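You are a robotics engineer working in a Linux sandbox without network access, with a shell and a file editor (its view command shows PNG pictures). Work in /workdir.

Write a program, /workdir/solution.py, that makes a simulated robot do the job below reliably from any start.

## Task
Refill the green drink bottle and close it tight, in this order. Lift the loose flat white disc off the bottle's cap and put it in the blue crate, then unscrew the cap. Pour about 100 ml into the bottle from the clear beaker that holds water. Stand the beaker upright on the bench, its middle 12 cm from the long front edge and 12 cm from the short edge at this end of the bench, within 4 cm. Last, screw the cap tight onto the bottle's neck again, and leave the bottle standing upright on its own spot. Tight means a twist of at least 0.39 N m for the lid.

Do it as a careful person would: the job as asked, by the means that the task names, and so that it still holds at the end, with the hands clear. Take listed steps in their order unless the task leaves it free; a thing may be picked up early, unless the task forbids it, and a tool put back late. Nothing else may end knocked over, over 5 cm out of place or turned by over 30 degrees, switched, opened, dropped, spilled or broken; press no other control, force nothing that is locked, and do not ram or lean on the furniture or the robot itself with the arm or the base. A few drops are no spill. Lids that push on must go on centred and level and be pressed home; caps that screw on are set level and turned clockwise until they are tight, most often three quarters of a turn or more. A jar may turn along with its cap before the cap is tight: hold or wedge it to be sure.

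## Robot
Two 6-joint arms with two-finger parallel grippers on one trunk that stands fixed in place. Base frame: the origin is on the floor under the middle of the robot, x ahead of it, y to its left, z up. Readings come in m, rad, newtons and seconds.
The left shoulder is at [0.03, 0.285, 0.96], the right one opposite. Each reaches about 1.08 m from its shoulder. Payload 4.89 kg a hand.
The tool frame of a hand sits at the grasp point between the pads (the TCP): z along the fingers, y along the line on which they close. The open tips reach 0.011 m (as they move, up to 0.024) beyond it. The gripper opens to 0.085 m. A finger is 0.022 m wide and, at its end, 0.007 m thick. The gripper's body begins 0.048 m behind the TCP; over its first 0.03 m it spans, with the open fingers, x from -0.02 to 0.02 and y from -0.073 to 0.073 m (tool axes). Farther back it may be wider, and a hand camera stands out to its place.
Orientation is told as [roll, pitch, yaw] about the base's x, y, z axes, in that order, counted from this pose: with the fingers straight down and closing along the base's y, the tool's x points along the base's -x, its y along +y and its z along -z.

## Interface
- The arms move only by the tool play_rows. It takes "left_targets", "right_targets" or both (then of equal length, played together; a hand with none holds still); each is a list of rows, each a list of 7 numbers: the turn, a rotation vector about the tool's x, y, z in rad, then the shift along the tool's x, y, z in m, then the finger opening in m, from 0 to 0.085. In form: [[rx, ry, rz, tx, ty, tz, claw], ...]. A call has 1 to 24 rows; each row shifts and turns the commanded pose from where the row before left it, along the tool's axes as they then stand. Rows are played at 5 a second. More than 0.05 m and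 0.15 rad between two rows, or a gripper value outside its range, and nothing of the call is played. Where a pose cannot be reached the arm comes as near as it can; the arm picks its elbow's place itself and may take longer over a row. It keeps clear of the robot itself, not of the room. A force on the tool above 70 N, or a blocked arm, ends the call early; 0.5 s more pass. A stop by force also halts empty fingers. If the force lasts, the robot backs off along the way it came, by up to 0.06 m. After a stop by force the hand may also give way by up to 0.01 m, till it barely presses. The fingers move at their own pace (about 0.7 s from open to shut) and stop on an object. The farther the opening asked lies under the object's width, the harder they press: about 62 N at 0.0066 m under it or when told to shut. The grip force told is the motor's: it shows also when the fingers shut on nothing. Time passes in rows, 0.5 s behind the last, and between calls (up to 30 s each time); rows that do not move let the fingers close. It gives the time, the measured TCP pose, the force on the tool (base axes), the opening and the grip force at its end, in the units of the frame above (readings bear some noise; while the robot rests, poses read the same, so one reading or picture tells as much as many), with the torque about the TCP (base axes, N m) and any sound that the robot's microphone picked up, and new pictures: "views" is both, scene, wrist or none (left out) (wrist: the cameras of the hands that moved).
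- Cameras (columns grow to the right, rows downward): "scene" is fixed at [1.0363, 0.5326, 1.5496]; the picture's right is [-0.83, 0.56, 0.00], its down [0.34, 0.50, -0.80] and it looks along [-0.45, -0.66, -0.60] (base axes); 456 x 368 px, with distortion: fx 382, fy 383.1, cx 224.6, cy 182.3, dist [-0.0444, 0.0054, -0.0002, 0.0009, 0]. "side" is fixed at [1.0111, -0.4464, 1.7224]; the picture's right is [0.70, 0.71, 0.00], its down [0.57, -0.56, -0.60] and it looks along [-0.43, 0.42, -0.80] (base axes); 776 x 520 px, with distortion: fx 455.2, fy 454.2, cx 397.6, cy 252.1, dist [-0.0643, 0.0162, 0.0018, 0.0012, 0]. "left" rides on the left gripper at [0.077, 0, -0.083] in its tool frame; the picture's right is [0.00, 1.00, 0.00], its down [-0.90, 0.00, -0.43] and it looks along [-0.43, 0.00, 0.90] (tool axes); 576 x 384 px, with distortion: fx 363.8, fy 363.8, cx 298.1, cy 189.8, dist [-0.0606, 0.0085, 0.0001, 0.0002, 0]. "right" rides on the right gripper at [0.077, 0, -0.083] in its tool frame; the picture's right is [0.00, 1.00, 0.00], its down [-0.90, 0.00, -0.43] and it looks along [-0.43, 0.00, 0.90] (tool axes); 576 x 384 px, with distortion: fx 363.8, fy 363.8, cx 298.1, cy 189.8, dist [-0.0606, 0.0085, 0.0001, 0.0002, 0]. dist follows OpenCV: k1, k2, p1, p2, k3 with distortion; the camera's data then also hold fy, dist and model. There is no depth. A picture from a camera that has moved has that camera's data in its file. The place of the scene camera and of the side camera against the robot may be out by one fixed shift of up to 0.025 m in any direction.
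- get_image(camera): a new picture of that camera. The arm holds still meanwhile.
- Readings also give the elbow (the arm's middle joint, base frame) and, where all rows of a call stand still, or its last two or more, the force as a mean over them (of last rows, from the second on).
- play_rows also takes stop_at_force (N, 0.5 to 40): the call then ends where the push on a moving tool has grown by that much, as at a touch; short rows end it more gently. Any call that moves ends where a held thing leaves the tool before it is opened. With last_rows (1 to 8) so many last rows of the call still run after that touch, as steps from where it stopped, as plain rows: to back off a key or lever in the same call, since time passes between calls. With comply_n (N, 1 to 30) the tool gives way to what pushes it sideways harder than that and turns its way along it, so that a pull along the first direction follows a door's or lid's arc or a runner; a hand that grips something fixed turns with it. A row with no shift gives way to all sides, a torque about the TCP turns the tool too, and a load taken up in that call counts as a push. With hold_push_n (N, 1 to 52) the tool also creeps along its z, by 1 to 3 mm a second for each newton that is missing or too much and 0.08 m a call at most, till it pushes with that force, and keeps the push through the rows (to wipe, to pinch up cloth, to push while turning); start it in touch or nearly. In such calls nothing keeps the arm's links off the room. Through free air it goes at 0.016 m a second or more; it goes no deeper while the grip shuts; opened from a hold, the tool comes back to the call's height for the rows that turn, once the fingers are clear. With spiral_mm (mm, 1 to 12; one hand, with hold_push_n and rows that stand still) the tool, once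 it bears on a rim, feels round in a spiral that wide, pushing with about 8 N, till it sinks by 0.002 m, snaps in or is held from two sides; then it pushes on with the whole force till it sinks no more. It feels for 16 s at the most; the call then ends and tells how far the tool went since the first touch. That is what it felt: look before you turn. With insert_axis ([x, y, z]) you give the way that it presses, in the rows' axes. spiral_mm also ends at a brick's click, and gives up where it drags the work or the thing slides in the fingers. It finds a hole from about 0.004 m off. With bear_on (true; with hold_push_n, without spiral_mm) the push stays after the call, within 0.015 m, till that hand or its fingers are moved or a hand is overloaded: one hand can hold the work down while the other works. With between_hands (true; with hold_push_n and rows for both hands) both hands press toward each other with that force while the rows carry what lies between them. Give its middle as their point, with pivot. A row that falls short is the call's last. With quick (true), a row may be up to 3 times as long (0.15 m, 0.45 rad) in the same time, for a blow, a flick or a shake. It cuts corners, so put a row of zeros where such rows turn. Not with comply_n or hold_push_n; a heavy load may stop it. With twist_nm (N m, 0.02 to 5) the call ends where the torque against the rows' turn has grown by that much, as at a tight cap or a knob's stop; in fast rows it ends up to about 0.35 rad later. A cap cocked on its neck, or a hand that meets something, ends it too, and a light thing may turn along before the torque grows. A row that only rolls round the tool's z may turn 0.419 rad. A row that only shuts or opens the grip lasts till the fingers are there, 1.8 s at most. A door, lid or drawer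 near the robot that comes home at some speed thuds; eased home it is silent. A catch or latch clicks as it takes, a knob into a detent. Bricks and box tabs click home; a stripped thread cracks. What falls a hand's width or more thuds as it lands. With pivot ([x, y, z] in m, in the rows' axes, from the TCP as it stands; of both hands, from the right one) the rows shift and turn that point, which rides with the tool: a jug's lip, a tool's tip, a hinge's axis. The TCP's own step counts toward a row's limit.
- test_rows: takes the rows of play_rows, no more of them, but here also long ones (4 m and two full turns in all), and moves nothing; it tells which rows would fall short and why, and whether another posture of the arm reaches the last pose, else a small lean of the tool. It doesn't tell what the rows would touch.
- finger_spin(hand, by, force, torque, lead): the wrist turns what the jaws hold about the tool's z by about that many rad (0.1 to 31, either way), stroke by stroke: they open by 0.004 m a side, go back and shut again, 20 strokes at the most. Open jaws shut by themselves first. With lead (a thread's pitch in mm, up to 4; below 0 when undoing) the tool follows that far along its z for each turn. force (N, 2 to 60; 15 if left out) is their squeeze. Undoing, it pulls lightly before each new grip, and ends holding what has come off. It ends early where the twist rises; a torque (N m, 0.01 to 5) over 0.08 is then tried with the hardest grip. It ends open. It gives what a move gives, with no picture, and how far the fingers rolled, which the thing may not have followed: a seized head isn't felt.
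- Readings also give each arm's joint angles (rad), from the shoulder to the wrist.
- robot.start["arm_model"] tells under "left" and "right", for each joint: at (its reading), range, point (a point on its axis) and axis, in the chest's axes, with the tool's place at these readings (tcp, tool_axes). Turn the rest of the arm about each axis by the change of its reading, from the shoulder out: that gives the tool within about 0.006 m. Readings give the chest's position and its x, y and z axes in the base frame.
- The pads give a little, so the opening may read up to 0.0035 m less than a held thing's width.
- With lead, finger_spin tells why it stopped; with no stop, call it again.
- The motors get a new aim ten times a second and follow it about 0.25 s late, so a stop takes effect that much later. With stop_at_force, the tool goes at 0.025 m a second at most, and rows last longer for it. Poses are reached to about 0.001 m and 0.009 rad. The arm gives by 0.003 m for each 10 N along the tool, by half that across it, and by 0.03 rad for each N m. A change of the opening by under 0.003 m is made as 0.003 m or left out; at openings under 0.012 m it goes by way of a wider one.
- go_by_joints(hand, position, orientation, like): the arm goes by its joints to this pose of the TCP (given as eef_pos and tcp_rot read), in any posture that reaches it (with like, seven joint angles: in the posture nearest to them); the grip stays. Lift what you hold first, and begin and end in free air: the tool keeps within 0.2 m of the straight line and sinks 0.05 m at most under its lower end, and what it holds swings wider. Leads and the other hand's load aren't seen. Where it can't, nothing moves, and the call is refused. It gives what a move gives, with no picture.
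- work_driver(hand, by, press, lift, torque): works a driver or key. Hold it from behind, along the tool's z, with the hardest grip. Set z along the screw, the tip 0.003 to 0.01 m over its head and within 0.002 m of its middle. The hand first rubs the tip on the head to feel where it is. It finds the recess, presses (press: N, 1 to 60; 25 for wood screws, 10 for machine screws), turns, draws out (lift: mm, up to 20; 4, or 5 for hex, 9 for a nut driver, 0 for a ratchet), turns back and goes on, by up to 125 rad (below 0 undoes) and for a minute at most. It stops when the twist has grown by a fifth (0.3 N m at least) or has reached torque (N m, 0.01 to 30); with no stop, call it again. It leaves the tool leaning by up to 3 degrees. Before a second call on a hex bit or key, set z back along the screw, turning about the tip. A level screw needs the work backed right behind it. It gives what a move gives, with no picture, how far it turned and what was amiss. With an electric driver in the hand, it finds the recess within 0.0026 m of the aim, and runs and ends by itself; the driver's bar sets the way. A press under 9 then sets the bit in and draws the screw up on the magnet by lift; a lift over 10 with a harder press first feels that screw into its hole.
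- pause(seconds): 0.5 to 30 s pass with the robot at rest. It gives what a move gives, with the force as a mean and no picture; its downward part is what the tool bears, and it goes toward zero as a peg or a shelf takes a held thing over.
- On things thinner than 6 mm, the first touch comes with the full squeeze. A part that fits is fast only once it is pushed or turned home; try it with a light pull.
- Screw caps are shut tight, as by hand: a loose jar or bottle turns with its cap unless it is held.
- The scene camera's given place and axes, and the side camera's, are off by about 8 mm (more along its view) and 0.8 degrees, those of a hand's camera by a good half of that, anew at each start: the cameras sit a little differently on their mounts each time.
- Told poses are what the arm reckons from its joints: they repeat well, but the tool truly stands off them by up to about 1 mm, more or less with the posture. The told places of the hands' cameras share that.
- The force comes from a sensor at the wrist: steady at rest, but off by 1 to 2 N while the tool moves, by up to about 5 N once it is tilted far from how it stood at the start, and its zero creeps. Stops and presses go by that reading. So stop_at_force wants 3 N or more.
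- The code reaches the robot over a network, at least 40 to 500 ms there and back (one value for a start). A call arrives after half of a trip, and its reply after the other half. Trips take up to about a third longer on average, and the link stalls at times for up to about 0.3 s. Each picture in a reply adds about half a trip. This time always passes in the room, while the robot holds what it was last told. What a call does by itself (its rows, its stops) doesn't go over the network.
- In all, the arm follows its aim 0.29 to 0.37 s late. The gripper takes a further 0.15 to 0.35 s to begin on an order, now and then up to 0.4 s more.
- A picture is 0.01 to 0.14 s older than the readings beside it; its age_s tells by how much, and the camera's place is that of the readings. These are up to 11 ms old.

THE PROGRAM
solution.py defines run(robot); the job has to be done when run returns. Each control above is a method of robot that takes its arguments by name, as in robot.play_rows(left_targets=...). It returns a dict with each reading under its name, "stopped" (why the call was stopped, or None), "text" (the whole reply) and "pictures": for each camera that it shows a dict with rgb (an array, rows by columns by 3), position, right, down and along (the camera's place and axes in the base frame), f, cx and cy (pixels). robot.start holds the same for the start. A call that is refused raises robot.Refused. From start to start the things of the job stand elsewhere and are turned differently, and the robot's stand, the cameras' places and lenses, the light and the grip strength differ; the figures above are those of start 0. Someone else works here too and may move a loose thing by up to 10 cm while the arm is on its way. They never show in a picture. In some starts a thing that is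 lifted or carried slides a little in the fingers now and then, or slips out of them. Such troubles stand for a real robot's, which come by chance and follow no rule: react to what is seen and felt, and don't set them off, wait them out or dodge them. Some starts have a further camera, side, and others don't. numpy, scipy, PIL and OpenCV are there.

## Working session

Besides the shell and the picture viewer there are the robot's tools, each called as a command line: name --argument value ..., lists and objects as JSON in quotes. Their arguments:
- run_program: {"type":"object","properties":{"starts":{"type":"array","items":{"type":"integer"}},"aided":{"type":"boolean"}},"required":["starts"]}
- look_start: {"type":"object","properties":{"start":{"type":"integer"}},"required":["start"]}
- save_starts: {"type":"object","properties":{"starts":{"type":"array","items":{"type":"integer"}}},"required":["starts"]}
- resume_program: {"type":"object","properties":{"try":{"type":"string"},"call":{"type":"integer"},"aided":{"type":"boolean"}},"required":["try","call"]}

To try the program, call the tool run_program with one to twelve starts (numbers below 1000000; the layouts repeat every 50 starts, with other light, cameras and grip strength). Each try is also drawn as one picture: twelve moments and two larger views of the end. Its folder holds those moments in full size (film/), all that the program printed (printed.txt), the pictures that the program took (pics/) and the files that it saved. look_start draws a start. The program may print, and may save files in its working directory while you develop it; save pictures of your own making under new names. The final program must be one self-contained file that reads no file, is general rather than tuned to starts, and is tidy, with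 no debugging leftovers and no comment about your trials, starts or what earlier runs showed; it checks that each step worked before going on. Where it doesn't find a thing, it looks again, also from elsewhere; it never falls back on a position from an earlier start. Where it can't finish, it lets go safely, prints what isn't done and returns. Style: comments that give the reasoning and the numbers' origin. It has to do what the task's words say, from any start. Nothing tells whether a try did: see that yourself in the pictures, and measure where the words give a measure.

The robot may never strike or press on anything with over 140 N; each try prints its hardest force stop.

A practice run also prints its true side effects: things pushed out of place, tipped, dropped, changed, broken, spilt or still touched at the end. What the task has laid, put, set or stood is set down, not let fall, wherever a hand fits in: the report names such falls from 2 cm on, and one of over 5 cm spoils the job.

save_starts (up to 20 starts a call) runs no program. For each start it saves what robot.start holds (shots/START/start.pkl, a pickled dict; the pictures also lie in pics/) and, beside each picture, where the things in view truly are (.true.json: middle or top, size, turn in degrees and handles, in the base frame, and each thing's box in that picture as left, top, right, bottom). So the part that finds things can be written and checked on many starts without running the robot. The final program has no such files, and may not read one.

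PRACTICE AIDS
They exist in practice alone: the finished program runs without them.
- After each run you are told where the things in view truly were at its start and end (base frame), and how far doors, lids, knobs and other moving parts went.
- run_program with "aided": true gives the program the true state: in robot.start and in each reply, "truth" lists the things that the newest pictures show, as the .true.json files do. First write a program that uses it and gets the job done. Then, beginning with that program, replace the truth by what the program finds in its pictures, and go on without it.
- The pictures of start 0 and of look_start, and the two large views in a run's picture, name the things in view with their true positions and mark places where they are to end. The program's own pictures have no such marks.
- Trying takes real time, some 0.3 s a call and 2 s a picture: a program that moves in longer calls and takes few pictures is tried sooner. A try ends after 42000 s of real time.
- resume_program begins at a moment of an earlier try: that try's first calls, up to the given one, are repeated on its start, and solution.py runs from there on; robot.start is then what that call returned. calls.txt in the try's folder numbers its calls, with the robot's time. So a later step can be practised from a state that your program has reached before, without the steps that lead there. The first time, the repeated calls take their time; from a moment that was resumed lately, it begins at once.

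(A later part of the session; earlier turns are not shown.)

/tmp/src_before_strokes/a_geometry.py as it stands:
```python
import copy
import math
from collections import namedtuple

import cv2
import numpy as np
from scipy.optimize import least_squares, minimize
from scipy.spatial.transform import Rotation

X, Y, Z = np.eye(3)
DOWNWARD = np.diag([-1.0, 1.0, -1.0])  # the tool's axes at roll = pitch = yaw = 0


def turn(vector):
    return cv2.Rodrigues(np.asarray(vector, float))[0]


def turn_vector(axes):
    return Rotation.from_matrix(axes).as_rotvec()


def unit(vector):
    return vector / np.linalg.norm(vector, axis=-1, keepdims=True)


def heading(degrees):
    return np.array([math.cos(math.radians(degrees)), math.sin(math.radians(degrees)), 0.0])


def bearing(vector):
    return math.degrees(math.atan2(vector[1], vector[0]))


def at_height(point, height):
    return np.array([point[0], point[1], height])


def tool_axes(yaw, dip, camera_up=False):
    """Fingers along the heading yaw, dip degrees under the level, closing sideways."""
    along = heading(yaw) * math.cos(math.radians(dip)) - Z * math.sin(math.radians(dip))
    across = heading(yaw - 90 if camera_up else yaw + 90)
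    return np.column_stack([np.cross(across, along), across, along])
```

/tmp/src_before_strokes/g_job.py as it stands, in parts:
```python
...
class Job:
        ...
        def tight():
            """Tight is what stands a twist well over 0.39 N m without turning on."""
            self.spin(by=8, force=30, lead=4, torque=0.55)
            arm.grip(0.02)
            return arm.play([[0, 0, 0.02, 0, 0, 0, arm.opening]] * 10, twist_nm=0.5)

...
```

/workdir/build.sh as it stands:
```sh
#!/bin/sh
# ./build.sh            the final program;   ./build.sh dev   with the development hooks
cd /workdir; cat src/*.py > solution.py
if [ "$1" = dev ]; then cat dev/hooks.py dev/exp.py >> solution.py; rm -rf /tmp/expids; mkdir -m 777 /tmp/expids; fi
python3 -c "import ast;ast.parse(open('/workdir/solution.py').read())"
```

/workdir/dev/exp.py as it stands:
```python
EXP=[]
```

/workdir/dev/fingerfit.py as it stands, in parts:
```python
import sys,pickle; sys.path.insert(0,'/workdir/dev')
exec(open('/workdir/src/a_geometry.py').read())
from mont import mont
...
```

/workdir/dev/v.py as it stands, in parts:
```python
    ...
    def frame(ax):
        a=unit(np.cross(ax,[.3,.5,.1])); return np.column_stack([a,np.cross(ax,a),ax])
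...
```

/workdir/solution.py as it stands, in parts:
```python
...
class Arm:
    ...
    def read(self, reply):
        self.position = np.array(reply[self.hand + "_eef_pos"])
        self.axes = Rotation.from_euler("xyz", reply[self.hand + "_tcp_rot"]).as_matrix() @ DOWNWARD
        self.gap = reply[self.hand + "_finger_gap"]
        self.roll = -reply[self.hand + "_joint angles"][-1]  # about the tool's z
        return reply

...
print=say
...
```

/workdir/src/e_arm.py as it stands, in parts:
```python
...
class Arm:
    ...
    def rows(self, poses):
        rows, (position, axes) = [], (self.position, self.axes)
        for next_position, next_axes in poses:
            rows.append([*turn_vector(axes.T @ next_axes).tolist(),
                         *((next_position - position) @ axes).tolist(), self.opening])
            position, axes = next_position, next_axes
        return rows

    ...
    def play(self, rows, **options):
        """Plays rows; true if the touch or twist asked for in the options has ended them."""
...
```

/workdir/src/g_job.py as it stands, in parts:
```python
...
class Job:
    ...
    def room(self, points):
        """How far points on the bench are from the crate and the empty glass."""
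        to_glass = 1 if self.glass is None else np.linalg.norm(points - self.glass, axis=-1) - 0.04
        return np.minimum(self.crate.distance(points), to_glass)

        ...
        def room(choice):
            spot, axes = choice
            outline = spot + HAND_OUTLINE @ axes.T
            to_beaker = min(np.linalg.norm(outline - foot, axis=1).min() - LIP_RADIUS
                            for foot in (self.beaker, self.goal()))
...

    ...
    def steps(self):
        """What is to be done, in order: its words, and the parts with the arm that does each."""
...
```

```bash
cd /workdir; cat src/e_arm.py src/f_pour.py
```

```text
# ---------------------------------------------------------------------------------------------
# Arms
# ---------------------------------------------------------------------------------------------

OPEN = 0.085


class Failure(Exception):
    """A step has failed for good."""


class Setback(Failure):
    """A thing has moved, slipped or not been seen; the step may be tried again."""


def aiming(target, yaw, dip, distance, camera_up=False):
    """The tool's pose at which its camera looks at target from this distance."""
    axes = tool_axes(yaw, dip, camera_up)
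    return target - axes @ (CAMERA_AT + distance * CAMERA_AXES[:, 2]), axes


class Arm:
    def __init__(self, robot, hand):
        self.robot, self.hand, self.opening = robot, hand, OPEN
        self.read(robot.start)
        self.mount = find_mount(robot.start["pictures"][hand])
        self.load = None  # the name of what the hand holds
        self.held = None  # and its place in the tool frame
        self.setbacks = 0  # in the present step

    def read(self, reply):
        self.position = np.array(reply[self.hand + "_eef_pos"])
        self.axes = Rotation.from_euler("xyz", reply[self.hand + "_tcp_rot"]).as_matrix() @ DOWNWARD
        self.gap = reply[self.hand + "_finger_gap"]
        self.roll = -reply[self.hand + "_joint angles"][-1]  # about the tool's z
        return reply

    def look(self):
        picture = self.robot.get_image(camera=self.hand)["pictures"][self.hand]
        if self.mount is None and self.opening == OPEN:
            self.mount = find_mount(picture)
        return hand_view(picture, self.mount or (CAMERA_AT, CAMERA_AXES), self.gap)

    def rows(self, poses):
        rows, (position, axes) = [], (self.position, self.axes)
        for next_position, next_axes in poses:
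            rows.append([*turn_vector(axes.T @ next_axes).tolist(),
                         *((next_position - position) @ axes).tolist(), self.opening])
            position, axes = next_position, next_axes
        return rows

    def reaches(self, *poses):
        reply = self.robot.test_rows(**{self.hand + "_targets": self.rows(poses)})
        return "every row is in reach" in reply["text"]

    def play(self, rows, **options):
        """Plays rows; true if the touch or twist asked for in the options has ended them."""
        reply = self.robot.play_rows(**{self.hand + "_targets": rows}, views="none", **options)
        reason = self.read(reply)["stopped"]
        if reason and "left the tool" in reason:
            load, self.load = self.load, None
            raise Setback(f"the {load} has slipped out of the fingers")
        if reason and not options:
            raise Setback(f"the {self.hand} arm was stopped: {reason}")
        return bool(reason)

    def move(self, position=None, axes=None, step=0.045, swing=0.14, **options):
        """A straight move with soft ends; step (m) and swing (rad) bound a row. True at a touch."""
        position = self.position if position is None else np.array(position, float)
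        axes = self.axes if axes is None else axes

        def way(share=1):
            rotation = turn_vector(self.axes.T @ axes)
            if abs(self.roll + rotation[2]) > math.pi:  # the wrist's stop bars the short way round
                rotation *= 1 - 2 * math.pi / np.linalg.norm(rotation)
            shift, rotation = share * (position - self.position), share * rotation
            count = max(np.linalg.norm(shift) / step, np.linalg.norm(rotation) / swing, 1)
            return shift, rotation, math.ceil(count)

        for calls_left in range(math.ceil(way()[2] / 18), 0, -1):
            shift, rotation, count = way(1 / calls_left)
            if count > 22:
                break
            shares = np.cumsum(np.convolve(np.ones(count), np.ones(min(count, 3))))
            if self.play(self.rows([(self.position + share * shift, self.axes @ turn(share * rotation))
                                    for share in shares / shares[-1]]), **options):
                return True
        if np.linalg.norm(position - self.position) > 0.025:
            raise Setback(f"the {self.hand} arm can't reach {position.round(2)}")
        return False

    def place(self, position, axes, **pace):
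        """A move, and a correction for what a loaded arm falls short by."""
        self.move(position, axes, **pace)
        if np.linalg.norm(position - self.position) > 0.0007:
            self.move(position, axes, **pace)

    def move_near(self, position, axes, **pace):
        """A move to a pose that may be too far; the arm then draws in by as much as it must."""
        goals = [position - draw * X for draw in (0, 0.02, 0.04, 0.08, 0.15)]
        self.move(next((goal for goal in goals if self.reaches((goal, axes))), goals[-1]), axes,
                  **pace)

    def rise(self, height, step=0.03):
        if self.position[2] < height:
            self.move_near(at_height(self.position, height), self.axes, step=step)

    def feel(self, position, force=8):
        """A slow move that ends at a touch; true if there was one."""
        return self.move(position, step=0.005, stop_at_force=force)

    def grip(self, opening):
        self.opening = opening
        self.play(self.rows([(self.position, self.axes)] * 2))

    def take(self, load, foot, opening, widths):
        """Shuts on the upright thing at foot, and checks that the gap lies between the widths."""
        self.grip(opening)
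        if not widths[0] < self.gap < widths[1]:
            raise Setback(f"the fingers have missed the {load}")
        self.load = load
        self.held = Place((foot - self.position) @ self.axes, Z @ self.axes)

    def release(self, opening):
        self.load = None
        self.grip(opening)

    def measure(self, shape, level):
        """Looks how the load sits in the fingers now; gives the view in which it was seen."""
        for least in (0.5, 0.45, 0.35):  # a load that has slid far hides some of its own edges
            view = self.look()
            place = find_held(view, shape, self.held, level)
            if place.found > least:
                self.held = place
                return view
            self.move(self.position + 0.01 * Z, step=0.01)  # for another background
        raise Failure(f"the {self.load} isn't seen in the fingers")

    def settle(self, pose, shape, level, **pace):
        """Goes to pose(), which depends on how the load sits. A load may slide as it is carried,
        so it is measured there, until no more correction is needed."""
        for _ in range(5):
            self.place(*pose(), **pace)
            self.measure(shape, level)
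            position, axes = pose()
            if (np.linalg.norm(position - self.position) < 0.002
                    and np.linalg.norm(turn_vector(self.axes.T @ axes)) < 0.02):
                return

    def load_at(self, level):
        """The point on the load's axis at this level above its foot."""
        return self.position + self.axes @ (self.held.foot + level * self.held.axis)

    def carrying(self, level, point, axes, axis=Z):
        """The pose, close to axes, that brings the load's point at this level to point and sets
        the load's axis along axis."""
        now = axes @ self.held.axis
        axes = turn(unit(np.cross(now, axis) + 1e-12) * math.acos(min(now @ axis, 1))) @ axes
        return point - axes @ (self.held.foot + level * self.held.axis), axes


# ---------------------------------------------------------------------------------------------
# Pouring. A degree of tilt frees about 10 ml, so the amount is set by the tilt, from the level
# seen in the beaker, and then checked on that level. A slow trickle would cling to the wall and
# miss the mouth, so the water goes in one short stroke that runs ahead of the level.
# ---------------------------------------------------------------------------------------------

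AMOUNT = 100  # ml
BEAKER_FLOOR = 0.004
LIP_RADIUS = 0.046
NECK_RADIUS = 0.015
POUR_LEAN = 12  # degrees: the bottle leans towards the beaker, so the lip can come close
POUR_HEAD = 6  # degrees past the first overflow: the stream leaves the lip, and fits the mouth
POUR_LAG = 3.5  # degrees past the final level, as the water needs time to run off
POUR_RATE = 12.5  # ml for each row: what the lip passes at that head
LIP_BEYOND = 0.0063  # the lip stands past the mouth's middle, as the stream bends back under it
LIP_HEIGHT = 0.006  # over the mouth: three times what the two measured places may be off by


def volume_at(tilt):
    """The ml that the beaker keeps at this tilt (degrees), summed over slices across it."""
    offsets = np.linspace(-WATER_RADIUS, WATER_RADIUS, 201)
    depths = BEAKER_HEIGHT - BEAKER_FLOOR - (offsets + WATER_RADIUS) * math.tan(math.radians(tilt))
    widths = 2 * np.sqrt(np.maximum(WATER_RADIUS ** 2 - offsets ** 2, 0))
    return 1e6 * (np.maximum(depths, 0) * widths).sum() * (offsets[1] - offsets[0])


def tilt_for(volume):
    """The tilt at which this many ml reach the lip."""
    tilts = np.linspace(88, 0, 177)
    return np.interp(volume, [volume_at(tilt) for tilt in tilts], tilts)
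```

```bash
cd /workdir; sed -n 1,320p src/g_job.py
```

```text
# ---------------------------------------------------------------------------------------------
# The job. The bottle's spot is out of the left hand's reach, so the right hand holds the bottle
# in front of the robot while the left hand works the cap and the beaker.
# ---------------------------------------------------------------------------------------------

MOUTH = np.array([0.58, 0.10, 1.15])  # both hands reach it, and the bottle clears the crate
BOTTLE_YAW, BOTTLE_DIP = 35, 18  # from the right shoulder outward, the wrist above the crate
BOTTLE_AXES = tool_axes(BOTTLE_YAW, BOTTLE_DIP, camera_up=True)
WRIST_OVER = [0.1, 0.4, 0, 1.8, 0.6, -1.2, 0]  # a posture for that, with the wrist's bend reversed
BOTTLE_GRIP = 0.142  # on the label, just under the shoulder
CAP_GRIP = 0.022  # the TCP above the cap's lower edge: the fingertips end level with it
CAP_WIDTHS = (0.034, 0.041)
CAP_STROKE = 1.68  # rad; in a wider arc the left fingers would brush the right hand's camera
THREAD_LEAD = 0.004 / math.tau  # m for each rad
AROUND_CAP, AROUND_WALL = 0.055, 0.035  # openings that leave 8 and 15 mm on either side
PINCH_SIDE = -50  # the left hand pours square to the right one, so that they don't meet
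PINCH_LEVEL = 0.11
LEFT_SHOULDER = np.array([0.03, 0.285, BENCH])  # seen from above
LEFT_REACH = 0.76  # from there, with the fingers down, up to the height of the beaker's lift
# The outline of a hand with its fingers down: the camera, the knuckles, the back and the fingers.
HAND_OUTLINE = np.array([(x, way * y, 0) for way in (1, -1) for x, y in (
    (0.1, 0.03), (0.02, 0.07), (-0.02, 0.07), (-0.045, 0.01), (0, 0.02))])
LEFT_REST = np.array([0.45, 0.30, 1.22]), tool_axes(0, 90)
RIGHT_REST = np.array([0.54, -0.22, 1.08])
BY_MOUTH = 0.04 * heading(BOTTLE_YAW + 90) - 0.1 * heading(BOTTLE_YAW)  # a way round the beaker


def look_for(name, arm, stations, find):
    """Looks from one pose after another until find makes something of the view. After a setback
    it begins at another of them, so as not to be misled by the same view twice."""
    first = arm.setbacks % len(stations)
    for pose in stations[first:] + stations[:first]:
        arm.move(*pose)
        found = find(arm.look())
        if found is not None:
            return found
    raise Failure(f"the {name} is nowhere to be seen")


def close_in(name, arm, shape, foot, grasp, offsets, least=0.55):
    """Goes in to the pose grasp(foot) by way of the offsets from it, and looks at each of them,
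    since somebody may move the thing meanwhile. Gives the foot as last seen."""
    for offset in offsets:
        position, axes = grasp(foot)
        arm.move(position + offset, axes, step=0.035)
        seen = find_standing(arm.look(), shape, foot, 0.02, least)
        if seen is None or np.linalg.norm(seen - foot) > 0.015:
            raise Setback(f"the {name} isn't where it was seen")
        foot = seen
    position, axes = grasp(foot)
    arm.move(position + offsets[-1], axes)
    if arm.feel(position):
        raise Setback(f"the hand has touched something on its way to the {name}")
    return foot


def set_down(arm, foot, axes, force, opening):
    """Stands the load upright at foot; it is let go only once the bench is felt. A cap that has
    slid up between the pads leaves the fingertips to feel it, and is eased down from there."""
    position, axes = arm.carrying(0, foot, axes)
    position[2] = max(position[2], BENCH + CAP_GRIP)
    arm.place(position + 0.02 * Z, axes, step=0.025)
    if not arm.feel(position - 0.015 * Z, force) or arm.position[2] > position[2] + 0.008:
        raise Setback(f"the {arm.load} hasn't met the bench where it should")
    arm.release(arm.gap + 0.006)
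    arm.grip(opening)


def back_off(arm):
    """Opens an empty hand and draws it back; lifts a loaded one."""
    if arm.load is None:
        arm.grip(min(arm.gap + 0.016, OPEN))  # a finger may still be inside the beaker
        arm.move(arm.position - 0.07 * arm.axes[:, 2] + 0.01 * Z, step=0.02)
        arm.grip(OPEN)
    arm.rise(1.1)


def repeat(step, arm, times=5):
    """Takes a step of this arm up again after a setback."""
    arm.setbacks = 0
    while True:
        try:
            return step()
        except Setback as setback:
            arm.setbacks += 1
            if arm.setbacks == times:
                raise
            print(f"Trying again: {setback}.")
            back_off(arm)


def cap_axes(way):
    """The left hand's axes at the start of a stroke on the cap; way is 1 for a clockwise one."""
    return tool_axes(BOTTLE_YAW + way * math.degrees(CAP_STROKE) / 2, 90)


def pinch_axes(side):
    """One finger inside the beaker's wall and one outside, on the side with this heading. The
    hand leans out by 6 degrees, since the pads lie on the wall and on its flared lip."""
    return turn(np.cross(Z, heading(side)) * math.radians(6)) @ tool_axes(side + 90, 90)


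def pinch(foot, side):
    """The pose for that pinch on the beaker at foot."""
    return foot + 0.0412 * heading(side) + (BEAKER_HEIGHT - 0.006) * Z, pinch_axes(side)


def leaning(degrees):
    """The turn that leans an upright thing towards the side from which the beaker pours."""
    return turn(np.cross(Z, heading(PINCH_SIDE)) * math.radians(degrees))


class Job:
    def __init__(self, robot):
        self.robot = robot
        self.left, self.right = Arm(robot, "left"), Arm(robot, "right")
        self.corner = self.crate = self.glass = None
        self.bottle = self.beaker = self.cap = None  # their feet, as last seen standing
        self.seat = None  # the cap's foot while it is on the held bottle
        self.shape = HELD_SHUT_BOTTLE  # what the held bottle looks like at present
        self.water = self.full = None  # ml in the beaker now, and at first

    # ----- the bench

    def above(self, arm):
        """Poses from which a hand sees this end of the bench."""
        middle = np.array([0.72, 0.14 if arm is self.left else -0.12, BENCH])
        return [aiming(middle + [x, y, 0], 0, 90, distance) for x, y, distance in (
            (0, 0, 0.57), (-0.08, 0.08, 0.57), (0.12, 0.06, 0.52), (0.1, -0.08, 0.57))]

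    def bare(self, view):
        return view.hide(self.crate.corners())

    def survey(self):
        self.crate = look_for("crate", self.right, self.above(self.right), find_crate)
        self.right.move([0.5, -0.3, 1.25])
        self.corner = look_for("bench's corner", self.left, self.above(self.left),
                               lambda view: find_corner(self.bare(view)))
        self.locate_beaker()
        self.left.move(*LEFT_REST)

    def locate_beaker(self):
        def find(view):
            middle = self.corner + [0.25, -0.25, 0]
            glass = find_standing(self.bare(view), GLASS, middle, 0.25, 0.75)
            self.glass = self.glass if glass is None else glass
            return find_standing(view, BEAKER, middle, 0.25, 0.6,
                                 taken=lambda feet: self.room(feet) < 0.03)

        self.beaker = look_for("beaker", self.left, self.above(self.left), find)

    def goal(self):
        """12 cm from both edges. A rail stands out 18 mm from the front edge; as either may be
        meant, the measure is taken from between them."""
        return self.corner + [0.12 - 0.009, -0.12, 0]

    def room(self, points):
        """How far points on the bench are from the crate and the empty glass."""
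        to_glass = 1 if self.glass is None else np.linalg.norm(points - self.glass, axis=-1) - 0.04
        return np.minimum(self.crate.distance(points), to_glass)

    # ----- the disc

    def pick_disc(self):
        arm = self.right

        def find(view):
            ahead = at_height(view.position, BENCH) + 0.3 * X
            covered = find_standing(view, COVERED_BOTTLE, ahead, 0.3, 0.6)
            if covered is not None:
                self.bottle = covered
                on_cap = find_standing(view, DISC, covered + CAP_TOP_LEVEL * Z, 0.03, 0.55)
                if on_cap is not None:
                    return on_cap
            if self.bottle is not None:  # it may have slipped and lie on the bench
                return find_standing(view, DISC, self.bottle - 0.1 * X, 0.3, 0.75)

        stations = [aiming(np.array([x, y, 0.9]), 10, 75, 0.45)
                    for x, y in ((0.84, -0.1), (0.76, -0.13), (0.86, 0), (0.86, -0.2))]
        foot = look_for("disc", arm, stations, find)
        # A slanted hand reaches the far bottle; on the bench the tips have to stay above the top.
        dip, short = (62, 0.003) if foot[2] > BENCH + 0.1 else (80, 0.0115)
        axes = tool_axes(22, dip)
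        foot = close_in("disc", arm, DISC, foot,
                        lambda foot: (foot + 0.0055 * Z - short * axes[:, 2], axes),
                        [0.02 * Z - 0.1 * axes[:, 2], -0.04 * axes[:, 2]])
        arm.take("disc", foot, 0.071, (0.072, 0.079))  # 3 mm under its width: a light grip
        arm.move(arm.position + 0.05 * Z, step=0.015)
        arm.rise(1.1)

    def lay_disc(self):
        """The hand goes in along the free half, a little off its middle to leave the camera room."""
        arm = self.right
        along, across = self.crate.axes[:, 0], self.crate.axes[:, 1]
        along = along if along @ heading(30) > 0 else -along
        spot = self.crate.middle + 0.058 * across + 0.03 * along
        arm.move(at_height(spot, 1.1), tool_axes(bearing(along), 85), step=0.035)
        arm.move(at_height(spot, BENCH + 0.17), step=0.03)
        if not arm.feel(spot, 5) or arm.position[2] > BENCH + 0.04:
            raise Setback("the disc hasn't reached the crate's floor")
        arm.release(OPEN)
        arm.rise(1.05)

    def disc_to_crate(self):
        arm = self.right
        if arm.load is None:
            self.pick_disc()

        def crate_past_disc(view):
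            disc = round_edges([Ring(-0.002, 0.04), Ring(0.013, 0.04)], arm.load_at(0),
                               arm.axes @ arm.held.axis, view.position)
            return find_crate(view.hide(disc.points), self.crate)

        def disc_in_crate(view):
            self.crate = find_crate(view, self.crate) or self.crate
            return find_standing(view, DISC, self.crate.middle + 0.004 * Z, 0.2, 0.6)

        # The disc hides the far half of what the camera sees, so it aims beyond the crate.
        stations = [aiming(self.crate.middle + [x, y, 0], 0, 72, 0.7)
                    for x, y in ((0.18, 0), (0.22, -0.08), (0.14, 0.04))]
        self.crate = look_for("crate", arm, stations, crate_past_disc)
        self.lay_disc()
        if self.crate.distance(look_for("disc", arm, self.above(arm), disc_in_crate)) > 0:
            raise Setback("the disc lies beside the crate")

    # ----- the bottle

    def turn_wrist_over(self, station):
        """So the camera rides on top of the hand, clear of the crate, and sees the bottle's neck."""
        angles = Rotation.from_matrix(BOTTLE_AXES @ DOWNWARD).as_euler("xyz")
        for yaw, dip in ((0, 90), (35, 90), (35, 60), (15, 75)):
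            self.right.move([0.6, -0.3, 1.2], tool_axes(yaw, dip))
            try:
                return self.right.read(self.robot.go_by_joints(
                    hand="right", position=station.tolist(), orientation=angles.tolist(),
                    like=WRIST_OVER))
            except self.robot.Refused:
                continue
        raise Failure("the right wrist finds no way to turn over")

    def pick_bottle(self):
        arm, along = self.right, BOTTLE_AXES[:, 2]
        if arm.load is not None:
            return
        station = np.array([0.65, -0.25, 1.15])
        if arm.axes[2, 0] < 0.5:
            self.turn_wrist_over(station)
        stations = [(station + shift, BOTTLE_AXES)
                    for shift in (0, [-0.04, 0.1, 0], [0.06, -0.06, -0.03], [-0.1, -0.05, 0])]
        foot = look_for("bottle", arm, stations,
                        lambda view: find_standing(view, BOTTLE, self.bottle, 0.25, 0.65))
        self.bottle = close_in("bottle", arm, BOTTLE, foot,
                               lambda foot: (foot + BOTTLE_GRIP * Z - 0.006 * along, BOTTLE_AXES),
                               [0.03 * Z - 0.13 * along, 0.01 * Z - 0.06 * along])
        arm.grip(0.065)
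        # The thin wall gives; this opening presses with about 45 N, which the cap's twist needs.
        arm.take("bottle", self.bottle, 0.047, (0.05, 0.066))
        for lift in (0.08, 0.15):
            arm.rise(BENCH + BOTTLE_GRIP + lift, step=0.02)

    def parked(self):
        return self.right.position[1] < RIGHT_REST[1] + 0.03

    def present_bottle(self, lean=0):
        """Brings the bottle's mouth to its place, leaning by so many degrees; gives that place."""
        arm, tip = self.right, leaning(lean)
        if arm.load is None:
            raise Failure("the bottle has been lost on the way")

        def pose():
            return arm.carrying(BOTTLE_HEIGHT, MOUTH, tip @ BOTTLE_AXES, tip @ Z)

        if self.parked():
            position, axes = pose()
            arm.move(position + BY_MOUTH, axes, step=0.03, swing=0.08)
        arm.settle(pose, self.shape, BOTTLE_GRIP, step=0.025, swing=0.06)
        # The hand's camera stands 62 mm from the bottle's axis. At 50 mm the beaker's rim would
        # graze it; at 85 mm the bottle is about to leave the pads.
        if not 0.05 < np.linalg.norm(np.cross(CAMERA_AT - arm.held.foot, arm.held.axis)) < 0.085:
            self.regrip_bottle()
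            raise Setback("the bottle had slid in the fingers")
        return arm.load_at(BOTTLE_HEIGHT)

    def regrip_bottle(self):
        self.park_bottle()
        self.left.move(LEFT_REST[0], step=0.025)
        repeat(self.stand_bottle, self.right)
        repeat(self.pick_bottle, self.right)
        self.park_bottle()

    def park_bottle(self):
        """Out of the left hand's way."""
        if not self.parked():
            self.right.move(self.right.position + BY_MOUTH, step=0.025)
            self.right.move(RIGHT_REST, BOTTLE_AXES, step=0.03, swing=0.08)

    def stand_bottle(self):
        arm, along = self.right, BOTTLE_AXES[:, 2]
        if arm.load is not None:
            for lift in (0.15, 0.08):
                arm.move_near(*arm.carrying(0, self.bottle + lift * Z, BOTTLE_AXES),
                              step=0.03, swing=0.08)
            arm.settle(lambda: arm.carrying(0, self.bottle + 0.035 * Z, BOTTLE_AXES),
                       self.shape, BOTTLE_GRIP, step=0.025)
            set_down(arm, self.bottle, BOTTLE_AXES, 4, OPEN)
            arm.move(arm.position - 0.06 * along + 0.01 * Z, step=0.015)
        stations = [(self.bottle + height * Z - back * along, BOTTLE_AXES)
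                    for height, back in ((0.19, 0.14), (0.25, 0.22))]
        look_for("upright bottle on its spot", arm, stations,
                 lambda view: find_standing(view, BOTTLE, self.bottle, 0.02, 0.6))
        arm.move(*stations[-1])

    # ----- the cap

    def turn_cap(self, pace, **options):
        """A stroke along the thread with a fresh grip, by pace rad a row, clockwise. True if the
        twist asked for in the options has ended it."""
        arm = self.left
```

```bash
cd /workdir; sed -n 321,620p src/g_job.py; cat dev/hooks.py
```

```text
        arm.release(AROUND_CAP)
        arm.move(self.seat + CAP_GRIP * Z, cap_axes(np.sign(pace)), step=0.01)
        arm.take("cap", self.seat, 0.02, CAP_WIDTHS)
        arm.load = None  # it is no load while it is on its thread
        self.seat = self.seat - 24 * pace * THREAD_LEAD * Z
        return arm.play([[0, 0, pace, 0, 0, pace * THREAD_LEAD, arm.opening]] * 24, **options)

    def unscrew(self):
        arm = self.left
        mouth = self.present_bottle()
        lift = cap_lift(self.right.look(), self.right.held)  # above zero at a second attempt
        if lift is None and self.shape is HELD_OPEN_BOTTLE:
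            return  # it is off already
        seat = mouth + (CAP_SEAT - BOTTLE_HEIGHT + (lift or 0)) * Z
        arm.opening = AROUND_CAP
        stations = [(seat + 0.075 * Z, cap_axes(way)) for way in (-1, 0, 1)]
        self.seat = look_for("cap", arm, stations,
                             lambda view: find_standing(view, CAP_TOP, seat, 0.008, 0.6))
        arm.place(self.seat + 0.045 * Z, cap_axes(-1))
        if arm.feel(self.seat + CAP_GRIP * Z):
            raise Setback("the fingers have landed on the cap")
        for stroke in range(7):
            self.turn_cap(-CAP_STROKE / 24)
            # After three quarters of a turn, a light pull tells whether the cap is free.
            if stroke >= 2 and not arm.feel(arm.position + 0.02 * Z, 6):
                arm.load, self.shape = "cap", HELD_OPEN_BOTTLE
                arm.move(arm.position + 0.04 * Z, step=0.012)
                return
        raise Setback("the cap hasn't come off")

    def roomiest(self, spots):
        """The spot and the axes at which a hand at the bench top is farthest from all else.
        A cap may roll, so it keeps three times as far from the bench's edges."""
        def room(choice):
            spot, axes = choice
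            outline = spot + HAND_OUTLINE @ axes.T
            to_beaker = min(np.linalg.norm(outline - foot, axis=1).min() - LIP_RADIUS
                            for foot in (self.beaker, self.goal()))
            to_edge = min(spot[0] - self.corner[0], self.corner[1] - spot[1]) / 3
            return min(to_beaker, self.room(outline).min(), to_edge if len(spots) > 1 else 1)

        all_axes = [tool_axes(yaw, 90) for yaw in (30, 0, 60, -30, 90, -60, 120)]
        return max(((spot, axes) for spot in spots for axes in all_axes), key=room)

    def lay_cap(self):
        """On the bench's bare front part, out of the way of the beaker and of its goal."""
        arm = self.left
        self.park_bottle()
        if arm.load is None:
            return  # it has slipped out, and is looked for when it is needed
        spots = self.corner + [0.2, -0.2, 0] + grid([0.16, 0.16, 0], [0.02, 0.02, 0])
        self.cap, axes = self.roomiest([spot for spot in spots if self.room(spot) > 0.05
                                        and np.linalg.norm(spot - LEFT_SHOULDER) < LEFT_REACH])
        arm.move(at_height(self.cap, 1.08), axes, step=0.035)
        arm.settle(lambda: arm.carrying(0, self.cap + 0.06 * Z, axes), HELD_CAP, CAP_HEIGHT / 2,
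                   step=0.035)
        set_down(arm, self.cap, axes, 4, AROUND_CAP)
        arm.rise(1.0)

    def pick_cap(self):
        arm = self.left
        self.park_bottle()
        arm.rise(1.05)
        arm.opening = AROUND_CAP
        near, axes = self.roomiest([self.goal() if self.cap is None else self.cap])
        foot = look_for("cap", arm, [(at_height(near, 1.05), axes)] + self.above(arm),
                        lambda view: find_standing(self.bare(view), CAP, near, 0.25, 0.8))
        foot, axes = self.roomiest([foot])
        self.cap = close_in("cap", arm, CAP, foot, lambda foot: (foot + CAP_GRIP * Z, axes),
                            [0.16 * Z, 0.05 * Z])
        arm.take("cap", self.cap, 0.02, CAP_WIDTHS)
        arm.move(arm.position + 0.2 * Z, step=0.03)

    def seat_cap(self):
        """Sets the cap level on the neck; it slips 10 mm over it before the threads meet."""
        arm, axes = self.left, cap_axes(1)
        if arm.load is None:
            self.pick_cap()
        if self.parked():
            arm.move(MOUTH + [0.06, 0.08, 0.05], cap_axes(0), step=0.035)
        else:
            arm.rise(MOUTH[2] + 0.08)
        arm.move(MOUTH + 0.08 * Z, axes)
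        mouth = self.present_bottle()
        arm.settle(lambda: arm.carrying(0, mouth + 0.012 * Z, axes), HELD_CAP, CAP_HEIGHT / 2,
                   step=0.015)
        arm.place(*arm.carrying(0, mouth + 0.004 * Z, axes))

        def over_neck():
            return (mouth - arm.load_at(0))[2] > 0.006

        arm.feel(arm.position - 0.02 * Z, 4)
        if not over_neck():
            arm.play(arm.rows([(arm.position, arm.axes)] * 4), hold_push_n=8, spiral_mm=4)
        if not over_neck():
            raise Setback("the cap hasn't slipped over the neck")
        # The first stroke starts the thread, under a light push and about the cap's own axis.
        # A cap that binds so early is cocked, and is turned back.
        foot, axes = arm.load_at(0), arm.axes

        def turned(angles):
            return arm.rows([arm.carrying(0, foot, turn(-angle * Z) @ axes) for angle in angles])

        if arm.play(turned(np.linspace(0, CAP_STROKE, 15)[1:]), hold_push_n=6, twist_nm=0.2):
            arm.play(turned(np.linspace(turn_vector(axes @ arm.axes.T)[2], -0.1, 16)[1:]))
            raise Setback("the cap binds on the neck")
        self.seat = arm.load_at(0) + 0.002 * Z  # the arms spring back by that much
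        self.shape = HELD_SHUT_BOTTLE
        arm.release(AROUND_CAP)

    def close_bottle(self):
        """The twist grows by 1.6 N m for each rad once the cap bears, and a quick stroke stops
        0.1 rad late. So a slow one follows, up to a twist well over the 0.39 N m asked for."""
        arm = self.left
        if self.shape is HELD_OPEN_BOTTLE:
            self.seat_cap()
        is_tight = any(self.turn_cap(CAP_STROKE / 24, twist_nm=0.35)
                       and self.turn_cap(0.02, twist_nm=0.65) for _ in range(6))
        arm.grip(AROUND_CAP)
        arm.move(arm.position + 0.06 * Z)
        arm.move(*LEFT_REST)
        lift = cap_lift(self.right.measure(self.shape, BOTTLE_GRIP), self.right.held)
        if not is_tight or lift is None or lift > 0.002:
            self.unscrew()
            raise Setback("the cap didn't sit tight")

    # ----- the beaker

    def pinch_side(self, foot):
        """The side nearest to the pouring one at which the hand has room and reach."""
        for side in sorted(range(-170, 11, 15), key=lambda side: abs(side - PINCH_SIDE)):
            position, axes = pinch(foot, side)
            if self.room(foot + 0.06 * heading(side)) > 0.035 and self.left.reaches(
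                    (position + 0.14 * Z, axes), (position, axes)):
                return side
        raise Failure("there is no room for the hand at the beaker's rim")

    def pick_beaker(self):
        """The beaker is as wide as the gripper opens, so it is pinched by its wall."""
        arm = self.left
        self.park_bottle()
        arm.opening = OPEN
        self.locate_beaker()
        side = self.pinch_side(self.beaker)
        arm.opening = AROUND_WALL
        self.beaker = close_in("beaker", arm, BEAKER, self.beaker, lambda foot: pinch(foot, side),
                               [0.13 * Z, 0.05 * Z], least=0.45)  # in some light the rim is faint
        arm.grip(0.012)
        arm.take("beaker", self.beaker, 0, (0.003, 0.011))
        self.gauge()
        arm.rise(BENCH + BEAKER_HEIGHT + 0.135, step=0.015)

    def gauge(self):
        """Reads the water's level in the held, upright beaker."""
        arm = self.left
        for _ in range(4):
            view = arm.measure(HELD_BEAKER, PINCH_LEVEL)
            depth = find_water(view, Place(arm.load_at(0), arm.axes @ arm.held.axis))
            if depth is not None:
                self.water = 1e6 * math.pi * WATER_RADIUS ** 2 * (depth - BEAKER_FLOOR)
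                self.full = self.full or self.water
                return
            arm.move(arm.position + 0.03 * Z, step=0.01)  # for another background
        raise Failure("the water isn't seen in the beaker")

    def tilted(self, tilt, lip):
        """The left hand's pose with the beaker at this tilt and its rim's lowest point at lip."""
        tip, side = leaning(-tilt), heading(PINCH_SIDE)
        return self.left.carrying(BEAKER_HEIGHT, lip + LIP_RADIUS * tip @ side,
                                  tip @ pinch_axes(PINCH_SIDE), tip @ Z)

    def over_mouth(self, mouth, tilt, above=0):
        """The pouring pose at this tilt; the wall stays clear of the neck's near rim."""
        angle = math.radians(tilt + POUR_LEAN)
        height = (NECK_RADIUS + LIP_BEYOND) / math.tan(angle)
        lip = (max(height, LIP_HEIGHT) + above) * Z - LIP_BEYOND * heading(PINCH_SIDE)
        return self.tilted(tilt, mouth + leaning(POUR_LEAN) @ lip)

    def stroke(self, mouth, amount):
        """Pours about so many ml in one go."""
        arm = self.left
        first, last = tilt_for(self.water), tilt_for(self.water - amount)
        ready = first - 6
        arm.settle(lambda: self.over_mouth(mouth, ready - 3, 0.009), HELD_BEAKER, PINCH_LEVEL,
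                   step=0.008, swing=0.05)
        arm.place(*self.over_mouth(mouth, ready), step=0.006, swing=0.04)
        flow = np.linspace(first + POUR_HEAD, last + POUR_LAG, 1 + round(amount / POUR_RATE))
        # A quick turn back cuts the stream; the lip stays over the mouth for the last drops.
        back = np.maximum(flow[-1] - np.array([8, 16, 22]), ready)
        arm.play(arm.rows([self.over_mouth(mouth, tilt)
                           for tilt in [(ready + flow[0]) / 2, *flow, *back]]))

    def pour_once(self, amount):
        """The beaker comes first and waits beside the mouth's place, then the bottle."""
        arm, side = self.left, heading(PINCH_SIDE)
        beside = MOUTH + 0.09 * side - 0.08 * Z
        arm.rise(BENCH + BEAKER_HEIGHT + 0.135, step=0.015)
        arm.move(*self.tilted(0, beside), step=0.025, swing=0.1)
        arm.settle(lambda: self.tilted(25, MOUTH + 0.07 * side + 0.025 * Z), HELD_BEAKER,
                   PINCH_LEVEL, step=0.02, swing=0.06)
        mouth = self.present_bottle(POUR_LEAN)
        arm.move(*self.tilted(32, mouth + 0.02 * side + 0.04 * Z), step=0.012, swing=0.05)
        self.stroke(mouth, amount)
        arm.move(*self.tilted(32, mouth + 0.02 * side + 0.045 * Z), step=0.012, swing=0.06)
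        arm.move(*self.tilted(25, mouth + 0.07 * side + 0.03 * Z), step=0.015, swing=0.06)
        self.park_bottle()
        arm.move(*self.tilted(0, beside), step=0.02, swing=0.06)

    def pour(self):
        """A small stroke would dribble, so there is another only if a quarter or more is missing."""
        for _ in range(3):
            if self.left.load is None:
                self.pick_beaker()
            else:
                self.hold_over_goal()
                self.gauge()
            gone = self.full - self.water
            if gone > 1.25 * AMOUNT:
                print(f"Not as asked: {gone:.0f} ml have left the beaker.")
            if gone > 0.75 * AMOUNT:
                return
            self.pour_once(AMOUNT - gone)
        raise Failure("too little water has gone into the bottle")

    def hold_over_goal(self):
        """Brings the beaker upright just above its goal; gives the hand's axes for that."""
        arm, goal = self.left, self.goal()
        self.park_bottle()
        axes = pinch_axes(self.pinch_side(goal))
        if np.linalg.norm((arm.load_at(0) - goal)[:2]) > 0.01:
            arm.move(*arm.carrying(0, goal + 0.15 * Z, axes), step=0.025, swing=0.1)
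        arm.settle(lambda: arm.carrying(0, goal + 0.035 * Z, axes), HELD_BEAKER, PINCH_LEVEL,
                   step=0.025)
        return axes

    def stand_beaker(self):
        arm, goal = self.left, self.goal()
        if arm.load is None:
            self.pick_beaker()
        axes = self.hold_over_goal()
        set_down(arm, goal, axes, 3, AROUND_WALL)
        arm.move(arm.position + 0.06 * Z, step=0.02)
        stood = find_standing(arm.look(), BEAKER, goal, 0.02, 0.45)
        if stood is None:
            raise Setback("the beaker isn't seen upright at its goal")
        self.beaker = stood

    # ----- all of it

    def steps(self):
        """What is to be done, in order: its words, and the parts with the arm that does each."""
        left, right = self.left, self.right
        return [("put the disc in the crate", [(self.survey, left), (self.disc_to_crate, right)]),
                ("unscrew the cap", [(self.pick_bottle, right), (self.unscrew, left),
                                     (self.lay_cap, left)]),
                ("pour the water", [(self.pour, left)]),
                ("stand the beaker at its goal", [(self.stand_beaker, left)]),
                ("screw the cap tight", [(self.close_bottle, left)]),
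                ("stand the bottle on its spot", [(self.stand_bottle, right)])]

    def let_go(self):
        """After a failure: each hand sets its load down where that is safe, and draws back."""
        put_down = {"disc": self.lay_disc, "bottle": self.stand_bottle, "cap": self.lay_cap,
                    "beaker": self.stand_beaker}
        for arm in (self.left, self.right):
            try:
                back_off(arm)
                if arm.load is not None:
                    put_down[arm.load]()
                if arm is self.left:
                    arm.rise(1.1)
                    arm.move(*LEFT_REST)
            except (Failure, self.robot.Refused) as failure:
                print(f"While letting go: {failure}.")


def run(robot):
    job = Job(robot)
    to_do = job.steps()
    try:
        while to_do:
            for step, arm in to_do[0][1]:
                repeat(step, arm)
            to_do.pop(0)
    except (Failure, robot.Refused) as failure:
        print(f"Stopped: {failure}.")
        print("Not done: " + "; ".join(words for words, _ in to_do) + ".")
        job.let_go()


# ---- development hooks
import pickle,os,traceback,sys
np.set_printoptions(precision=1,suppress=True,linewidth=200)
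LOG=[]; LINES=[]; CLOCK=[0]
def say(*a): LINES.append(f'{CLOCK[0]:6.1f} '+' '.join(str(x) for x in a))
print=say
def _things(r): 
    t=r.get('truth'); return [] if t is None else t['things'] if isinstance(t,dict) else t
def _who():
    f=sys._getframe(2); n=[]
    while f:
        if isinstance(f.f_locals.get('self'),Job) and f.f_code.co_name not in('work','with_left','with_right'): n.append(f.f_code.co_name)
        f=f.f_back
    return '/'.join(n[::-1])
NAMES={'disc':('plastic lid',.074,.0055),'bottle':('drink bottle',.064,.1125),'cap':('lid',.038,.008),'beaker':('beaker',.092,.061)}
def _true(key):
    n,s,dz=NAMES[key]
    for t in LOG[-1]['truth']:
        if t['name']==n and abs(t['size'][0]-s)<.003: return t,dz
    return None,dz
class Spy:
    def __init__(s,robot): s._r=robot; s.start=robot.start; s.Refused=robot.Refused
    def __getattr__(s,k):
        def call(**kw):
            r=getattr(s._r,k)(**kw)
            if 'clock' in r: CLOCK[0]=r['clock']
            h='right' if 'right_targets' in kw or kw.get('hand')=='right' else 'left'
            if r.get('stopped') or 'hold_push_n' in kw or k=='finger_spin': say('  ',_who(),k,{a:b for a,b in kw.items() if 'targets' not in a and a!='views'},str(r.get('stopped'))[:60],'p',np.array(r[h+'_eef_pos'])*1000,'F',r[h+'_ft_force'],'M',r[h+'_moment'][2],r.get('fingers rolled',''))
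            for l in r.get('text','').split('\n'):
                if 'sound' in l or 'heard' in l or 'spiral' in l: say('   SOUND',l[:150])
            if k=='get_image': LOG.append(dict(tag=_who(),cam=kw['camera'],pic=r['pictures'][kw['camera']],truth=_things(r),clock=CLOCK[0]))
            return r
        return call
_look=Arm.look
def look(s):
    v=_look(s); LOG[-1].update(p=s.position,R=s.axes,gap=s.gap,hand=s.hand,held=s.held and tuple(s.held),load=s.load); return v
Arm.look=look
_measure=Arm.measure
def measure(s,shape,level):
    old=s.held; ok=_measure(s,shape,level); t,dz=_true(s.load)
    say('   held',LOG[-1]['tag'],s.load,round(s.held.found,2),'moved',(s.held.foot+level*s.held.axis-old.foot-level*old.axis)*1000,np.degrees(s.held.axis-old.axis),*(('err',(s.load_at(dz)-t['centre'])*1000,'tilt',round(math.degrees(math.acos(min(1,(s.axes@s.held.axis)[2]))),1),t['tilt']) if t else ())); return ok
Arm.measure=measure
_fs=find_standing
def find_standing(view,shape,near,reach,least,**k):
    r=_fs(view,shape,near,reach,least,**k); nm=[k for k,v in globals().items() if v is shape and k.isupper()][0]
    key={'DISC':'disc','COVERED_BOTTLE':'bottle','BOTTLE':'bottle','LABEL':'bottle','CAP':'cap','CAP_TOP':'cap','BEAKER':'beaker'}.get(nm); t,dz=_true(key) if key else (None,0)
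    say('   find',LOG[-1]['tag'],nm,None if r is None else (r+dz*Z-t['centre'])*1000 if t else r*1000,round(FOUND[0],2)); return r
FOUND=[0]; _fr=find_round
def find_round(*a,**k):
    p=_fr(*a,**k); FOUND[0]=p.found; return p
STROKES=0
class Done(Exception): pass
_stroke=Job.stroke
def stroke(s,mouth,amount):
    _stroke(s,mouth,amount); say('STROKE of',round(amount),'water',round(s.water),'onset',round(tilt_for(s.water),1))
    s.right.look()
Job.stroke=stroke
_pour=Job.pour
def pour(s):
    _pour(s); say('POURED gone',round(s.full-s.water))
    if STROKES:
        s.left.move(s.left.position+0.15*Z); s.right.move(s.right.position+[0,0,0.01]); s.robot.get_image(camera='scene'); raise Done()
Job.pour=pour
_cl=cap_lift
def cap_lift(*a):
    r=_cl(*a); say('   cap_lift',r and round(r*1000,1)); return r
_fc=find_crate
def find_crate(*a):
    r=_fc(*a); t=[t for t in LOG[-1]['truth'] if t['name']=='sample crate']
    say('   crate',LOG[-1]['tag'],r and ((r.middle-t[0]['centre'])[:2]*1000 if t else r.middle*1000),r and round(bearing(r.axes[:,0])),t and t[0]['yaw']); return r
_fk=find_corner
def find_corner(*a):
    r=_fk(*a); say('   corner',None if r is None else r*1000); return r
def exp_id():
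    for i in range(100):
        try: os.mkdir(f'/tmp/expids/{i}'); return i
        except FileExistsError: pass
_run=run
def run(robot):
    import builtins
    if EXP: k=exp_id(); globals().update(EXP[k%len(EXP)]); say('EXP',k,EXP[k%len(EXP)])
    for c,p in robot.start['pictures'].items(): LOG.append(dict(tag='start',cam=c,pic=p,truth=_things(robot.start),gap=.085))
    try: _run(Spy(robot))
    except Done: pass
    except Exception: say('CRASH',traceback.format_exc())
    pickle.dump(LOG,open('log.pkl','wb')); open('log.txt','w').write('\n'.join(LINES)+'\n')
    builtins.print('\n'.join(l[:200] for l in LINES if not l[7:].startswith('  ')))
```

```bash
cd /workdir; ./build.sh; awk 'length>100{print FILENAME": "FNR": "length": "$0}' src/*.py; python3 - <<'E'
import ast,re
s=open('solution.py').read(); t=ast.parse(s)
names=set()
for n in ast.walk(t):
    if isinstance(n,(ast.FunctionDef,ast.ClassDef)): names.add(n.name)
for n in t.body:
    if isinstance(n,ast.Assign):
        for x in ast.walk(n.targets[0]):
            if isinstance(x,ast.Name): names.add(x.id)
    if isinstance(n,(ast.Import,ast.ImportFrom)):
        for a in n.names: names.add(a.asname or a.name)
for k in sorted(names):
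    c=len(re.findall(r'\b'+k+r'\b',s))
    if c<2: print('unused',k)
E
grep -n -i -E "truth|trial|start [0-9]|earlier|debug|open\(" solution.py
```

```text
src/b_edges.py: 151: 102:     offsets = steps[best + 1] + 0.25 * (before - after) / np.minimum(before - 2 * peak + after, -1e-9)
src/c_camera.py: 41: 101:     """A hand camera's picture as a view in the base frame; in_tool is the same in the tool frame."""
src/e_arm.py: 87: 103:             if self.play(self.rows([(self.position + share * shift, self.axes @ turn(share * rotation))
src/g_job.py: 194: 101:         """The hand goes in along the free half, a little off its middle to leave the camera room."""
src/g_job.py: 231: 101:         """So the camera rides on top of the hand, clear of the crate, and sees the bottle's neck."""
src/g_job.py: 530: 101:         """A small stroke would dribble, so there is another only if a quarter or more is missing."""
```

```bash
cd /workdir; python3 - <<'E'
def sub(f,a,b):
    s=open(f).read(); assert s.count(a)==1,(f,a); open(f,'w').write(s.replace(a,b))
sub('src/b_edges.py','''    offsets = steps[best + 1] + 0.25 * (before - after) / np.minimum(before - 2 * peak + after, -1e-9)
''','''    bend = np.minimum(before - 2 * peak + after, -1e-9)
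    offsets = steps[best + 1] + 0.25 * (before - after) / bend  # the top of a parabola
''')
sub('src/c_camera.py','''"""A hand camera's picture as a view in the base frame; in_tool is the same in the tool frame."""''','''"""A hand camera's picture as a view in the base frame, and (in_tool) in the tool frame."""''')
sub('src/e_arm.py','''            if self.play(self.rows([(self.position + share * shift, self.axes @ turn(share * rotation))
                                    for share in shares / shares[-1]]), **options):
''','''            poses = [(self.position + share * shift, self.axes @ turn(share * rotation))
                     for share in shares / shares[-1]]
            if self.play(self.rows(poses), **options):
''')
sub('src/g_job.py','''"""The hand goes in along the free half, a little off its middle to leave the camera room."""''','''"""The hand goes into the free half, a little off its middle to leave the camera room."""''')
sub('src/g_job.py','''"""So the camera rides on top of the hand, clear of the crate, and sees the bottle's neck."""''','''"""So the camera rides on top of the hand, clear of the crate, and sees the neck."""''')
sub('src/g_job.py','''"""A small stroke would dribble, so there is another only if a quarter or more is missing."""''','''"""A small stroke would dribble, so there is another only if a quarter is missing."""''')
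s=open('src/a_geometry.py').read()
s='''"""Refills the green drink bottle from the beaker and closes it tight.

The right hand lays the disc in the crate and then holds the bottle in front of the robot. The left
hand unscrews the cap and lays it on the bench, pours, stands the beaker at its goal and screws the
cap on again. All things are found with the hand cameras, and each load is measured in the fingers
before it is used. Lengths are in m, in the base frame unless the tool frame is named.
"""
'''+s
open('src/a_geometry.py','w').write(s)
E
./build.sh; awk 'length>100{print FILENAME": "FNR": "length": "$0}' solution.py; cp solution.py dev/solution_v1.py
```

```text
(no output)
```

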